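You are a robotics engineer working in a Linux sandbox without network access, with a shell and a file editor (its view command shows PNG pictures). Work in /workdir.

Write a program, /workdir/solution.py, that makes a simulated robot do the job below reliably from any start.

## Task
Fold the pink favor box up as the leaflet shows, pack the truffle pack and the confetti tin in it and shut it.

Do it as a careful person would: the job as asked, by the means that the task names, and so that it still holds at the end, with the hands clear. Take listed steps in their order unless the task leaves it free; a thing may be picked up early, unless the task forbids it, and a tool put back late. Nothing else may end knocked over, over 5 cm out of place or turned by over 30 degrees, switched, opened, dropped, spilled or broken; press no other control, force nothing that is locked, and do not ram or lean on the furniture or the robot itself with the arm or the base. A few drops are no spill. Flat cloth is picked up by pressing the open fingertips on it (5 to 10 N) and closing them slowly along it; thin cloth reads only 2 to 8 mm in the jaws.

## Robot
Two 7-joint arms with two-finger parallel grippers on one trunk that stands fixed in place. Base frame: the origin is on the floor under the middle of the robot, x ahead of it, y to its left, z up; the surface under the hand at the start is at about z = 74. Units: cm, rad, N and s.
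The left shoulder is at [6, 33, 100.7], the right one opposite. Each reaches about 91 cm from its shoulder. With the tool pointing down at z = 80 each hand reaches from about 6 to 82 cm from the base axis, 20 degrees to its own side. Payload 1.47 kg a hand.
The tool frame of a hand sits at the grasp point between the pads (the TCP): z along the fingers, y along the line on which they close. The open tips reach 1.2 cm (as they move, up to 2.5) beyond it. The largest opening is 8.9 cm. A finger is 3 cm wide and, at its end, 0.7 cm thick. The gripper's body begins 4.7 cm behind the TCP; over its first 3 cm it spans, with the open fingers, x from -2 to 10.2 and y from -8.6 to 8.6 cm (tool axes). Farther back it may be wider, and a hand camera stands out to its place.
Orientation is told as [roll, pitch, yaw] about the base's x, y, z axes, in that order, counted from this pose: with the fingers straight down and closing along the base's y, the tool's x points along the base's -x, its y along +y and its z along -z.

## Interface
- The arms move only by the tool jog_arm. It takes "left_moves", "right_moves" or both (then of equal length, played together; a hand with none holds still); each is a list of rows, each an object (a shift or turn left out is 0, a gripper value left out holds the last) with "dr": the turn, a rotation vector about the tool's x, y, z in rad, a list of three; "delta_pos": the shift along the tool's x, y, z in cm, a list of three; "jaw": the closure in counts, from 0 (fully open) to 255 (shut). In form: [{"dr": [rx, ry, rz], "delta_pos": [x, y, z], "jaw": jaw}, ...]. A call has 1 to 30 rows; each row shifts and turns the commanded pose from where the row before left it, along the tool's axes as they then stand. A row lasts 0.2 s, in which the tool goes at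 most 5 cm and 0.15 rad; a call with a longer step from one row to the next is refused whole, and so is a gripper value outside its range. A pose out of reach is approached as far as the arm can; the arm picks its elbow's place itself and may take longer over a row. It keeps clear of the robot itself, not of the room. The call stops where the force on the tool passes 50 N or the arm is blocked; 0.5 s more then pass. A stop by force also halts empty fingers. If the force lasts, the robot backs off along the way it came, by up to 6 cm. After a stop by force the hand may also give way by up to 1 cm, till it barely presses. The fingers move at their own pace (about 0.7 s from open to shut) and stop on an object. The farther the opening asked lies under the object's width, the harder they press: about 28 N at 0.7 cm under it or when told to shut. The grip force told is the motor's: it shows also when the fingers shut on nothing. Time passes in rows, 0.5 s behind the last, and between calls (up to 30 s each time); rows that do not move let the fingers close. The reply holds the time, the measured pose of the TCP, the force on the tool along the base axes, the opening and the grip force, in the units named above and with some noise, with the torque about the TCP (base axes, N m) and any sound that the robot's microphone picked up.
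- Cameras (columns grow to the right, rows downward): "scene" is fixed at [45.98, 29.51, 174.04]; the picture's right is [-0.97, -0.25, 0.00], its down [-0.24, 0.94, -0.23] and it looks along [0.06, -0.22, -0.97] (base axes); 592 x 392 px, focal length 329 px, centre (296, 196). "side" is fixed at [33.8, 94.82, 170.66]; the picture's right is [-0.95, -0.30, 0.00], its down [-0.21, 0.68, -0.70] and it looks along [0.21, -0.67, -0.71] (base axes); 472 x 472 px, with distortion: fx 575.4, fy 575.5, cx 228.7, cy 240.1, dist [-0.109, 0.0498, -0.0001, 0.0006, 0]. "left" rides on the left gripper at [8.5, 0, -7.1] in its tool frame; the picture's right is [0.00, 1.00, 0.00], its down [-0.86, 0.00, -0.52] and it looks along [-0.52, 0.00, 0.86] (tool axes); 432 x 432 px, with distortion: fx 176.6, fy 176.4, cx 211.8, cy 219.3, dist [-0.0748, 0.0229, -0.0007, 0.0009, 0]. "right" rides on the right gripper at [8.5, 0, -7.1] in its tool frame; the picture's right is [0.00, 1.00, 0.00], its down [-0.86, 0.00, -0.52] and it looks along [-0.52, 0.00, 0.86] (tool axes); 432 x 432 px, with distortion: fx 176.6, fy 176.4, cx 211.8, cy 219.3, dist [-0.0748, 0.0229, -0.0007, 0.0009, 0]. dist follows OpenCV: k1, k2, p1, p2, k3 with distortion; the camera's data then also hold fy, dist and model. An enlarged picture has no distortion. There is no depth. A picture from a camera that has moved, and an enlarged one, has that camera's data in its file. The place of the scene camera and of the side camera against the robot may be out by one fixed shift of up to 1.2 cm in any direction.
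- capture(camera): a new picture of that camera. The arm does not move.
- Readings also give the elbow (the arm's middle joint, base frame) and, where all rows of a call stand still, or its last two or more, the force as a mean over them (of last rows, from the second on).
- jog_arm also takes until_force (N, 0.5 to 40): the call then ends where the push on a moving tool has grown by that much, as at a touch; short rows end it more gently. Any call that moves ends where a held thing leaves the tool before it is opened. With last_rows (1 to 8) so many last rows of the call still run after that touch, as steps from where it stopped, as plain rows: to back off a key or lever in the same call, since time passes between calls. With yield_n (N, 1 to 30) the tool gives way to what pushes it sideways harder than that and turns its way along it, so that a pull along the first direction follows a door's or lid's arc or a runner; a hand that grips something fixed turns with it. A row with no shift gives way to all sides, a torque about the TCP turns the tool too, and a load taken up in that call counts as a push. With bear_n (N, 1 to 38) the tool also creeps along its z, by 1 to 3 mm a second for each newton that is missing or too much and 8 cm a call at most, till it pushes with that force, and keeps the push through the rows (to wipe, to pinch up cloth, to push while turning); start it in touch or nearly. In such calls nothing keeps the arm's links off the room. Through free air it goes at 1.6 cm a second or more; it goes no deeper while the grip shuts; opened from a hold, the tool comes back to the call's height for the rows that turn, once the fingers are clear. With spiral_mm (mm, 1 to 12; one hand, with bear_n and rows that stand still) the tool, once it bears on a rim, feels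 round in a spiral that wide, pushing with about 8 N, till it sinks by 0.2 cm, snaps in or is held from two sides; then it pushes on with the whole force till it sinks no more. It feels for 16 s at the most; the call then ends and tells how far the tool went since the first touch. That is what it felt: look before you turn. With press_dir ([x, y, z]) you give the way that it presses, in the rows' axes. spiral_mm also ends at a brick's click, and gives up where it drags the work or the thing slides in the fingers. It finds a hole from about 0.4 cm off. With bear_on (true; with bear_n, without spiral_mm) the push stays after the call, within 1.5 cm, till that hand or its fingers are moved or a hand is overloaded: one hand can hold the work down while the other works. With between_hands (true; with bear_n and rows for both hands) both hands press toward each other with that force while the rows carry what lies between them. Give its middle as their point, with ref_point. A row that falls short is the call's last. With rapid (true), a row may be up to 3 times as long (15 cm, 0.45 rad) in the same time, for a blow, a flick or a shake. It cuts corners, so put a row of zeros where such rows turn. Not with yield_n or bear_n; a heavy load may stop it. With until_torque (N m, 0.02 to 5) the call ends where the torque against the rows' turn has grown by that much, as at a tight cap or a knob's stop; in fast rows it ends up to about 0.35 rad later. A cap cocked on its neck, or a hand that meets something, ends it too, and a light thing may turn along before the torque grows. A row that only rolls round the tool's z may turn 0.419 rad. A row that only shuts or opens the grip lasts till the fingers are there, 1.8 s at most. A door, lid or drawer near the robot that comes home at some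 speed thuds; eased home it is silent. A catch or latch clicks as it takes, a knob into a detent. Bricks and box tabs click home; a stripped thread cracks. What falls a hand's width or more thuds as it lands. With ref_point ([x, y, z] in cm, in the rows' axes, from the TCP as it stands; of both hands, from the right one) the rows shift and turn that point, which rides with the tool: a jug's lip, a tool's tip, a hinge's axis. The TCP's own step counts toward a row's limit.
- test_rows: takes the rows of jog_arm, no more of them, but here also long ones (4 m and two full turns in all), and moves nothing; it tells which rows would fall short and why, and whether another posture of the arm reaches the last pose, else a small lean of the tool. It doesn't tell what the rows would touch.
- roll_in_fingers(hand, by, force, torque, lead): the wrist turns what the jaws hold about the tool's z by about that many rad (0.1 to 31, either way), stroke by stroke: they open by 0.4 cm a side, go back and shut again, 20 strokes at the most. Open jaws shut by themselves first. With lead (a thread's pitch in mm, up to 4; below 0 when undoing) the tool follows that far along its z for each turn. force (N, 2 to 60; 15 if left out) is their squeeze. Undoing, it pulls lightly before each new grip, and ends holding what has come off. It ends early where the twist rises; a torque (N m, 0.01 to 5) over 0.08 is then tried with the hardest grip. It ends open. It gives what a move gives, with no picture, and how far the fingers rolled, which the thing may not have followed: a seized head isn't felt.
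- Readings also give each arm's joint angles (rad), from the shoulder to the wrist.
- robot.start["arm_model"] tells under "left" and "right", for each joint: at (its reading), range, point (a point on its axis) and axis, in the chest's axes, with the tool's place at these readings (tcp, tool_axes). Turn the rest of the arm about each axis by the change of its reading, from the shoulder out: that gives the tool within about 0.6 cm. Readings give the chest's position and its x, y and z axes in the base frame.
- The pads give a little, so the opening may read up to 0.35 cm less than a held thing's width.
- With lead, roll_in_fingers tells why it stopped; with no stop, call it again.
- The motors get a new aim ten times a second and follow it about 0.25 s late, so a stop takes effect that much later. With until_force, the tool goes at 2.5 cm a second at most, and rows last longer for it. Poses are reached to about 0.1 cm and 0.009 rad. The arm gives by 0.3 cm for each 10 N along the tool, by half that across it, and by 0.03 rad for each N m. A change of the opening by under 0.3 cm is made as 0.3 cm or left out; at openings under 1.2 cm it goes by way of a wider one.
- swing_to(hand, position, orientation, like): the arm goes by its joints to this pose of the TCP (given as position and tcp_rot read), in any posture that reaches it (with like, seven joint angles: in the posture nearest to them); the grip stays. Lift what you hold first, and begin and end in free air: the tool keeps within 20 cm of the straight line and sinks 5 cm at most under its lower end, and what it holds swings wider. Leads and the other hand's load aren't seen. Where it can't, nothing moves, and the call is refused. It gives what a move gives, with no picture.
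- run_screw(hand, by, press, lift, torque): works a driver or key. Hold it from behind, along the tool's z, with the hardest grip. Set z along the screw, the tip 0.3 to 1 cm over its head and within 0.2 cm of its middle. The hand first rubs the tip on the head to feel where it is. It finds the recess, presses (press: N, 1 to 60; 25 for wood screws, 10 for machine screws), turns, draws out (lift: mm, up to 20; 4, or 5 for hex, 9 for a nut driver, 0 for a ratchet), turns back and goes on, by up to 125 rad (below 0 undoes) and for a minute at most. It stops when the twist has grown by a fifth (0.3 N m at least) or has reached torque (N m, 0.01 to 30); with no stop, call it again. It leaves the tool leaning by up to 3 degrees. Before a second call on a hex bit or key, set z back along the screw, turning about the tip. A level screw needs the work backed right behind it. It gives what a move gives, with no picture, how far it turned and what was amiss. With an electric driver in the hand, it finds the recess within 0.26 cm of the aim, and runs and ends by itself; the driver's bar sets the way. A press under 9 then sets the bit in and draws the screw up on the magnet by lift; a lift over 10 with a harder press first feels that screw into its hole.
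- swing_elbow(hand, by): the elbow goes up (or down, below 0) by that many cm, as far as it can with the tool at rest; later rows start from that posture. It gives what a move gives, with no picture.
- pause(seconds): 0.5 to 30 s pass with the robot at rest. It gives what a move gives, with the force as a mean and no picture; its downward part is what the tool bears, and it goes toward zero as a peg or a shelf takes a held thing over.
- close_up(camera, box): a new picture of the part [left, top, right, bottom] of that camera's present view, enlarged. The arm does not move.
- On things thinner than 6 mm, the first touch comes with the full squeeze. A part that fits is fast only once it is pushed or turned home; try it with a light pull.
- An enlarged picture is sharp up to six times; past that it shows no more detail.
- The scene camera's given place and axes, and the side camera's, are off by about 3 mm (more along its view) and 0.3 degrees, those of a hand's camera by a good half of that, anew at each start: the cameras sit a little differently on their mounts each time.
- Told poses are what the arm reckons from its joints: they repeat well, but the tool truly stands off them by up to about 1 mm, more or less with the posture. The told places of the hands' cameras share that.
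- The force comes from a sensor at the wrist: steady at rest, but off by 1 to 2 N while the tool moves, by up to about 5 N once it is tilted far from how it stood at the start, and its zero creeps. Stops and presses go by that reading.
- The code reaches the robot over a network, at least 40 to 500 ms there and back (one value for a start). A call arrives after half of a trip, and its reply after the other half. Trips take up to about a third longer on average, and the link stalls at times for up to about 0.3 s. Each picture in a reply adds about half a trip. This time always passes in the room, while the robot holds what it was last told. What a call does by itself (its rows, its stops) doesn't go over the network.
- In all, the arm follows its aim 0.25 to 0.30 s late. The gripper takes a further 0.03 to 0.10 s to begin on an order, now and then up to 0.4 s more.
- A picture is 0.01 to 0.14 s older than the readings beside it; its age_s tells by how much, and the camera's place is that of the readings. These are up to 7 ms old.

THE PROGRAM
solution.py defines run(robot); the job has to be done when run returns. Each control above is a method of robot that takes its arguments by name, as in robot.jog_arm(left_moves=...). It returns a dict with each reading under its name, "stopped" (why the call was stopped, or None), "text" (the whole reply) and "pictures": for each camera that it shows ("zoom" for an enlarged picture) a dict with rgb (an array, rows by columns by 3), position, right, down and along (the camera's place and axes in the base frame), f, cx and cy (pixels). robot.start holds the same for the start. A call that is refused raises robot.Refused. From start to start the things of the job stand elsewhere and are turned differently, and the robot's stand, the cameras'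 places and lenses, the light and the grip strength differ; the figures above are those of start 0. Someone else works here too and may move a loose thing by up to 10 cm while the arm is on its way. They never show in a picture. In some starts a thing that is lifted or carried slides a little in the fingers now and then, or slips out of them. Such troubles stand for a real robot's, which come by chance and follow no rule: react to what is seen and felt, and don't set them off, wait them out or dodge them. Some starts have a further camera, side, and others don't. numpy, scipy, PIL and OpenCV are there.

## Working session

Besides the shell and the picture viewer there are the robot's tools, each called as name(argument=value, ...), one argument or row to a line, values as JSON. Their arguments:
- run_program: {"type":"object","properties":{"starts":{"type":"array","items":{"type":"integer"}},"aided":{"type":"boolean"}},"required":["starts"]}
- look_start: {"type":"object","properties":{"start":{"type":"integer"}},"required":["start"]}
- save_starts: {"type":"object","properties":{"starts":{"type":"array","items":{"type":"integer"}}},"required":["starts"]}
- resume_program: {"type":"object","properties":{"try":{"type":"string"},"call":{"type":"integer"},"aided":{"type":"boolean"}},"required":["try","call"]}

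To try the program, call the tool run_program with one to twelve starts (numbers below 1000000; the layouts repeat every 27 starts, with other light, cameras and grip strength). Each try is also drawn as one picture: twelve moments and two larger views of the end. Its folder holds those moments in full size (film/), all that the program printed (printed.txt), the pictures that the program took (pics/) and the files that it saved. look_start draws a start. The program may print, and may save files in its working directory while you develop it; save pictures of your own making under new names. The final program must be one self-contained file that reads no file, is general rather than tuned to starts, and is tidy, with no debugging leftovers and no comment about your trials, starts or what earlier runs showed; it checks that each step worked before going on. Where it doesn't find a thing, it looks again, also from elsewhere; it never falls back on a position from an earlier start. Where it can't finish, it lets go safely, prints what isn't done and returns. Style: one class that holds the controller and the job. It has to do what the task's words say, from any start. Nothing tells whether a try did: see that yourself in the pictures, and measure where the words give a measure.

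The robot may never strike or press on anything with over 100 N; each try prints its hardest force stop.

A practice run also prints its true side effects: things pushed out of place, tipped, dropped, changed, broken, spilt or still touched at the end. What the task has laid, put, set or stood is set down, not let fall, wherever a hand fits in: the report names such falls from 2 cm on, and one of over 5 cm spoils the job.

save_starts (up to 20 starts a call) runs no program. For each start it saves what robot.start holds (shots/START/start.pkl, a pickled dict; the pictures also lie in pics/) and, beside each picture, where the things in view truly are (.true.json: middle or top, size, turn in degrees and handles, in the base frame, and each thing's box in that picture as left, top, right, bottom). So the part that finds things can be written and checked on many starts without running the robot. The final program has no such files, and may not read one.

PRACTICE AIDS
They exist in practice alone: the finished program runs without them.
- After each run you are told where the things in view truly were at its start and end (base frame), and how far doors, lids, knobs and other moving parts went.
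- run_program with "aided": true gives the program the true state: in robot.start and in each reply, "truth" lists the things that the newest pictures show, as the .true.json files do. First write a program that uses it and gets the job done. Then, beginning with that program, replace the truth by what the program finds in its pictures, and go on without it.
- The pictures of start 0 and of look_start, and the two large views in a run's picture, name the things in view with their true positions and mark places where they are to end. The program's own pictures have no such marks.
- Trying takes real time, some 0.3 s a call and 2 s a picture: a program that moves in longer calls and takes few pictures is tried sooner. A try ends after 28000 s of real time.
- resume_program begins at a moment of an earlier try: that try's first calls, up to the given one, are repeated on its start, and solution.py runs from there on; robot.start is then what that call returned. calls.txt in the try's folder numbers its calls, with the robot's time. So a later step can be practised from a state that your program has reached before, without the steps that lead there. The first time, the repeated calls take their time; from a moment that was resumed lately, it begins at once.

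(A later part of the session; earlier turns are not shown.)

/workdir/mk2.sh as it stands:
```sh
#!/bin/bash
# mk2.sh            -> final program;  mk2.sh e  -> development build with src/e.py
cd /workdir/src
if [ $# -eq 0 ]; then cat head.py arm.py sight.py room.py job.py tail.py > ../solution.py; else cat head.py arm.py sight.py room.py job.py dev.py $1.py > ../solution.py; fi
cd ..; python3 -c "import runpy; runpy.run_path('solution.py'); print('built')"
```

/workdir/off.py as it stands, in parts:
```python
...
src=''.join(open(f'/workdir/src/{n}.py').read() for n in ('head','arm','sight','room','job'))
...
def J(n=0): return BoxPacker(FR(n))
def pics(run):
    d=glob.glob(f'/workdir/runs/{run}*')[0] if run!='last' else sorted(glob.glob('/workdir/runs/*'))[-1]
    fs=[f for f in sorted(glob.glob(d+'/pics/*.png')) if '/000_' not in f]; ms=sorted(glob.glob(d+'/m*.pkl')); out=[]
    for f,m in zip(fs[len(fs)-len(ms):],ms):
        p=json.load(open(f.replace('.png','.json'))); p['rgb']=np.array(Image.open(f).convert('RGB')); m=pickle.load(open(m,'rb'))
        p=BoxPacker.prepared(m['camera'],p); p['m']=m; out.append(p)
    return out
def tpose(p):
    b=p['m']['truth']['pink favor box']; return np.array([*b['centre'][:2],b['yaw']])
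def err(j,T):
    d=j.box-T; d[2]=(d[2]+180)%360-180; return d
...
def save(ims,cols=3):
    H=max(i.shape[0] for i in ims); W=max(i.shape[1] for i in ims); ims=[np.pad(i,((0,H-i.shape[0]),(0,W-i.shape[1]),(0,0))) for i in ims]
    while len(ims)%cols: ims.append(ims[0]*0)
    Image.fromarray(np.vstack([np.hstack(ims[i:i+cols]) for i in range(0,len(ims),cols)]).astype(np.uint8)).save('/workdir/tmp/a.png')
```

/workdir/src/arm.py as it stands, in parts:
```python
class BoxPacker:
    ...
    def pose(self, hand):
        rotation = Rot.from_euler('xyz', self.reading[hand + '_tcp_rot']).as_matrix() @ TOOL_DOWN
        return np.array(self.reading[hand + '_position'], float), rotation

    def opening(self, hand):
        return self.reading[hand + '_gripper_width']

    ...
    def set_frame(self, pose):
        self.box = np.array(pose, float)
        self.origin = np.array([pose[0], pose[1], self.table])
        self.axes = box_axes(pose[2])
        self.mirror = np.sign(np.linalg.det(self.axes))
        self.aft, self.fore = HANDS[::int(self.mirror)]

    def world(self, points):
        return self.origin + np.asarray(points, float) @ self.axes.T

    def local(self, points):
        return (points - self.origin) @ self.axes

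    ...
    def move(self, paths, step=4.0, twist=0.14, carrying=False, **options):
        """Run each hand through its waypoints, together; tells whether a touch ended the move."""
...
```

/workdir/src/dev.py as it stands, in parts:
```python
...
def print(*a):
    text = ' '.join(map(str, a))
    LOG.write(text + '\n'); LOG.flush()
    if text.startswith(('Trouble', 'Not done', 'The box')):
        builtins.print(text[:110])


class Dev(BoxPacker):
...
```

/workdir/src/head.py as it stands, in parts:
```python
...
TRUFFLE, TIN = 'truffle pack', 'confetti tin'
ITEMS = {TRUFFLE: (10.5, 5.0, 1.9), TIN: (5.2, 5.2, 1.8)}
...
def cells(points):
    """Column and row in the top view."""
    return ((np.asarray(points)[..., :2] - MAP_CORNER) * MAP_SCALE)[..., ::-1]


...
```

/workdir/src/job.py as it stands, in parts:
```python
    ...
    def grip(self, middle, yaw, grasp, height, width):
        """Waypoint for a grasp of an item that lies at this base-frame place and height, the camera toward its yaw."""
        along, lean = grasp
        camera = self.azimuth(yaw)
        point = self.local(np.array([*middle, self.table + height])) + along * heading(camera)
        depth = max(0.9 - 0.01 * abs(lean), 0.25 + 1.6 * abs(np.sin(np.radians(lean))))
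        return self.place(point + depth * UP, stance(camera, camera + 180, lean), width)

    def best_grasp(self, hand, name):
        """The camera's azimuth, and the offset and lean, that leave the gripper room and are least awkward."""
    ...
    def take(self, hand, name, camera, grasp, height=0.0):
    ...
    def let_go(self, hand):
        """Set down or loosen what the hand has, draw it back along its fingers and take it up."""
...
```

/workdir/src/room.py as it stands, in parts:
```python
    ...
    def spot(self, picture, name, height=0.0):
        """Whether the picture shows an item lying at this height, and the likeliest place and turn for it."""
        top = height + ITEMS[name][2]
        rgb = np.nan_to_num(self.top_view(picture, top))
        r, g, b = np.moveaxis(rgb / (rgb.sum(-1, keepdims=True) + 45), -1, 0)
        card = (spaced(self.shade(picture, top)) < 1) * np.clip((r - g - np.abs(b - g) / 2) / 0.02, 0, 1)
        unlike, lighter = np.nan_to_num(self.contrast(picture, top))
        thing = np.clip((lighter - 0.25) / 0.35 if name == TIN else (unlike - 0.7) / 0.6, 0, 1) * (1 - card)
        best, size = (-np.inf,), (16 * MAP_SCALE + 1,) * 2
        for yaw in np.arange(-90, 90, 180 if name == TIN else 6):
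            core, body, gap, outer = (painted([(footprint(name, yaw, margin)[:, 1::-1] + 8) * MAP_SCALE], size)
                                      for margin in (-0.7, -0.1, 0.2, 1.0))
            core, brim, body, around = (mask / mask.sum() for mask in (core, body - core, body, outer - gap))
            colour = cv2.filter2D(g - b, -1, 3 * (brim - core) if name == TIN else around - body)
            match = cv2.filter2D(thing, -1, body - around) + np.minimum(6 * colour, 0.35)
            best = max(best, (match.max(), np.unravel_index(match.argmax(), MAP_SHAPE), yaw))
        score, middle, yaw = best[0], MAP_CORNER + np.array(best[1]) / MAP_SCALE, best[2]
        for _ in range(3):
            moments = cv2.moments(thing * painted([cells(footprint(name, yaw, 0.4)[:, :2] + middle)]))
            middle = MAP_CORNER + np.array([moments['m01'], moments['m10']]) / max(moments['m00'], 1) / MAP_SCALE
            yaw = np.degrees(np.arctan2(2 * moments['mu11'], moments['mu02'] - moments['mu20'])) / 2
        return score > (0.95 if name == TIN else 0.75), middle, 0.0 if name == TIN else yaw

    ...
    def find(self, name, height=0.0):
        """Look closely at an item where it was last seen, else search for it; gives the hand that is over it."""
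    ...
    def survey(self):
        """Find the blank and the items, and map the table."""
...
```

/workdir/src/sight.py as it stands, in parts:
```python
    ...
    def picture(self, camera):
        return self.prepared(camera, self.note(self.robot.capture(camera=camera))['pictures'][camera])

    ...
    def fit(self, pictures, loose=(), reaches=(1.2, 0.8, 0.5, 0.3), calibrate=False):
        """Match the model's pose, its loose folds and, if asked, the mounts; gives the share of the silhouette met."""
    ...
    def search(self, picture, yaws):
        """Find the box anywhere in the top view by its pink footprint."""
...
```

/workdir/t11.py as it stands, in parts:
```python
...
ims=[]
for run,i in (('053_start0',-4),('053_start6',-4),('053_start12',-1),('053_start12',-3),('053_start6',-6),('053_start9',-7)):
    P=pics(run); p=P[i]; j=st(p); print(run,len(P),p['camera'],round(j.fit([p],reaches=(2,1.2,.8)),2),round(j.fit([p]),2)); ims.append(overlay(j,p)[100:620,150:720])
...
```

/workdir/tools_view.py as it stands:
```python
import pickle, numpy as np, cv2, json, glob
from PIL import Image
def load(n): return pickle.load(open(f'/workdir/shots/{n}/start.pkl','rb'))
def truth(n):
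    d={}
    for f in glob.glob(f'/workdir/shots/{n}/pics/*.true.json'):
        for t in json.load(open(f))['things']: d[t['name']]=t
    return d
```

View /workdir/tmp/a.png

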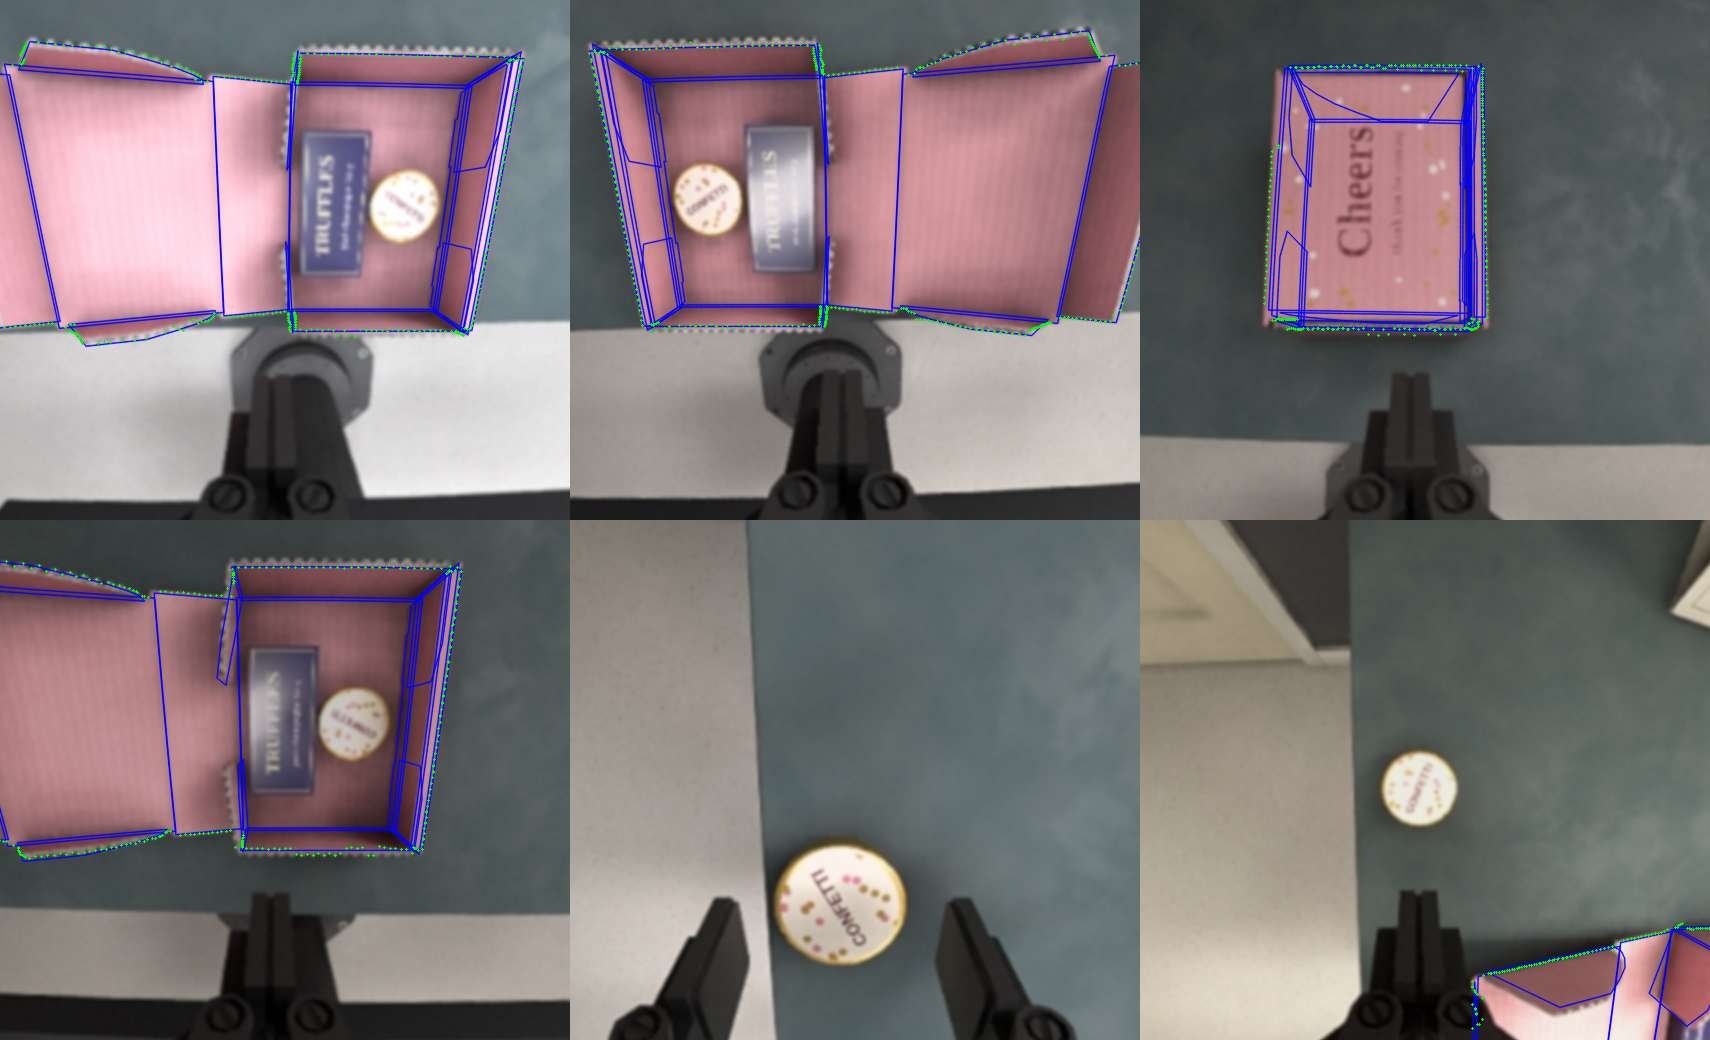

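```bash
cd /workdir; cat >> off.py <<'E'
def st(p,run=None,step='shutting'):
    j=J(); m=p['m']; j.mounts=m['mounts']; j.set_frame(m['box']); j.folds=dict(m['folds'])
    if run:
        s=pickle.load(open(glob.glob(f'/workdir/runs/{run}*')[0]+f'/s_{step}.pkl','rb')); j.bare,j.edge,j.end,j.items=s['bare'],s['edge'],s['end'],s['items']
    return j
def seen_ids(run,pat):
    L=open(glob.glob(f'/workdir/runs/{run}*')[0]+'/log.txt').read().split('\n')
    return [int(re.search(r'see#(\d+)',a).group(1)) for a,b in zip(L,L[1:]) if 'see#' in a and re.search(pat,a+'\n'+b)]
E
cat > t12.py <<'E'
from off import *
import off
src2=src.replace("return score > (0.95 if name == TIN else 0.75), middle, 0.0 if name == TIN else yaw","self.thing=thing; return score, middle, yaw")
exec(src2,off.__dict__)
ims=[]
for run in ('053_start0','053_start6','053_start9','053_start12','053_start21'):
    P=pics(run)
    for k,i in enumerate(seen_ids(run,'packed')):
        p=P[i]; j=st(p,run); j.fit([p],['back']); out=[]
        for n in ITEMS:
            s,m,y=j.spot(p,n,0.3); out.append(f"{n[:3]} {s:.2f} {j.local(np.array([*m,0]))[:2]} {y:.0f}")
            c=cells(j.origin).astype(int)
            if k: ims.append(cv2.resize(np.repeat(j.thing[c[1]-50:c[1]+50,c[0]-50:c[0]+50,None],3,2)*255,None,fx=3,fy=3))
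        print(run,k,*out)
    p=P[-1]; j=st(p); j.folds.update(back=88,lid=92); j.fit([p],reaches=(2,1.2,.8)); print('   final',round(j.fit([p],['back','lid']),2),j.folds['back'],j.folds['lid'],err(j,tpose(p)))
save(ims,4)
E
python3 t12.py
```

```text
053_start0 0 tru 1.04 [0.03 3.46] -2 con 0.43 [1.8  4.52] -2
053_start0 1 tru 1.06 [-0.02  3.38] -2 con 1.03 [ 0.01 -1.81] -16
053_start0 2 tru 0.52 [-15.2  -31.79] -8 con 0.75 [ 19.05 -33.53] 53
   final 0.81 83.4483289795271 96.15475366226126 [ 0.04 -0.22 -0.14]
053_start6 0 tru 1.03 [0.01 3.43] -2 con 0.58 [2.04 3.3 ] -2
053_start6 1 tru 0.85 [-0.08  3.46] -2 con 0.93 [ 0.06 -2.01] 67
053_start6 2 tru 0.56 [ 19.33 -32.99] -1 con 0.50 [26.39 10.21] 87
   final 0.82 83.73393826435557 101.68556357135013 [0.19 0.2  0.33]
053_start9 0 tru 0.53 [-0.42  3.35] 2 con 0.38 [-27.35  -6.8 ] 82
053_start9 1 tru 0.62 [-0.42  3.41] 3 con 0.95 [ 0.05 -1.78] 10
053_start9 2 tru 0.55 [ 25.11 -12.35] 83 con 0.54 [ 25.33 -15.21] -87
   final 0.83 83.19519027501376 94.69480751949023 [ 0.27 -0.18  0.37]
053_start12 0 tru 0.92 [-0.11  3.27] -1 con 1.08 [-8.11 37.94] -74
053_start12 1 tru 0.84 [-0.09  3.15] -2 con 0.66 [ 0.12 -1.47] -1
053_start12 2 tru 0.61 [24.66 14.68] 88 con 0.71 [ 12.06 -34.11] -31
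   final 0.93 83.66329377231244 94.58692974897649 [ 0.74 -0.3  -0.9 ]
053_start21 0 tru 0.84 [-0.1   3.49] 3 con 0.85 [13.23 28.61] -30
053_start21 1 tru 0.87 [-0.12  3.4 ] 2 con 0.98 [-0.03 -1.91] 82
053_start21 2 tru 0.65 [25.08 -2.81] -82 con 0.55 [25.11  1.55] -87
   final 0.85 83.35539622504449 97.44417355539746 [ 0.57 -0.24  0.18]
```

View /workdir/tmp/a.png

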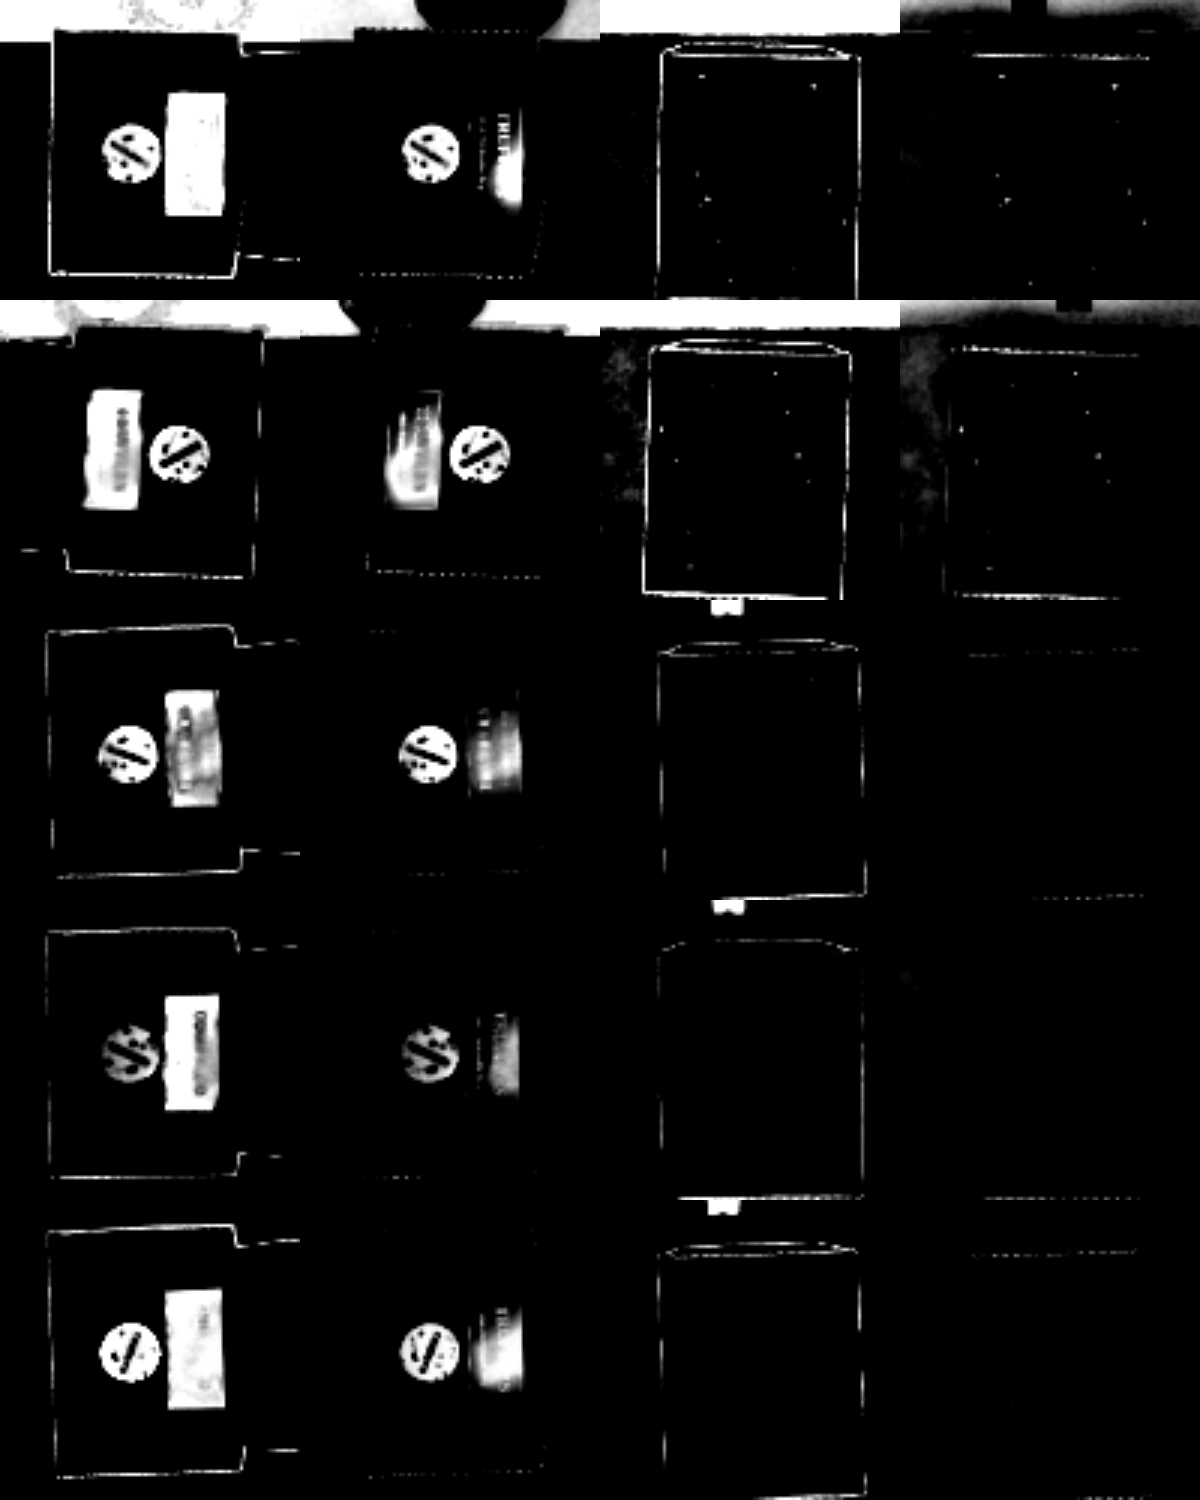

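```bash
cd /workdir; cat > src/f.py <<'E'


def run(robot):
    j = Dev(robot)
    j.survey()
    for name in ITEMS:
        try:
            hand = j.find(name)
            camera, grasp = j.best_grasp(hand, name)
            j.take(hand, name, camera, grasp)
            start, width = j.items[name][0], j.width[hand]
            def log(label):
                j.picture(hand)
                t = j.truth.get(name, {}); p, r = j.pose(hand)
                print(f"{j.reading['time_s']:.0f} {name[:3]} {label} w {j.opening(hand)} g {j.reading[hand + '_grip_force']} rel {np.array(t['centre']) - p} yaw {t['yaw']} tilt {t.get('tilt')}")
            log('took')
            goal = j.world((0, 0, 0))[:2]
            for t, z in ((0, 3), (0, 7.2), (.33, 7.2), (.66, 7.2), (1, 7.2), (1, 7.2), (1, 1), (1, 7.2), (.5, 7.2), (0, 7.2), (0, 0.3)):
                j.move({hand: j.grip(start + t * (goal - start), camera, grasp, z, width)}, step=1.0 if t in (0, 1) else 2.5, carrying=True)
                log(f'{t} {z}')
            j.let_go(hand)
        except Trouble as e:
            print('Trouble', name, e)
            try: log('after')
            except Exception: pass
            j.let_go(hand)
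E
./mk2.sh f
```

```text
built
```

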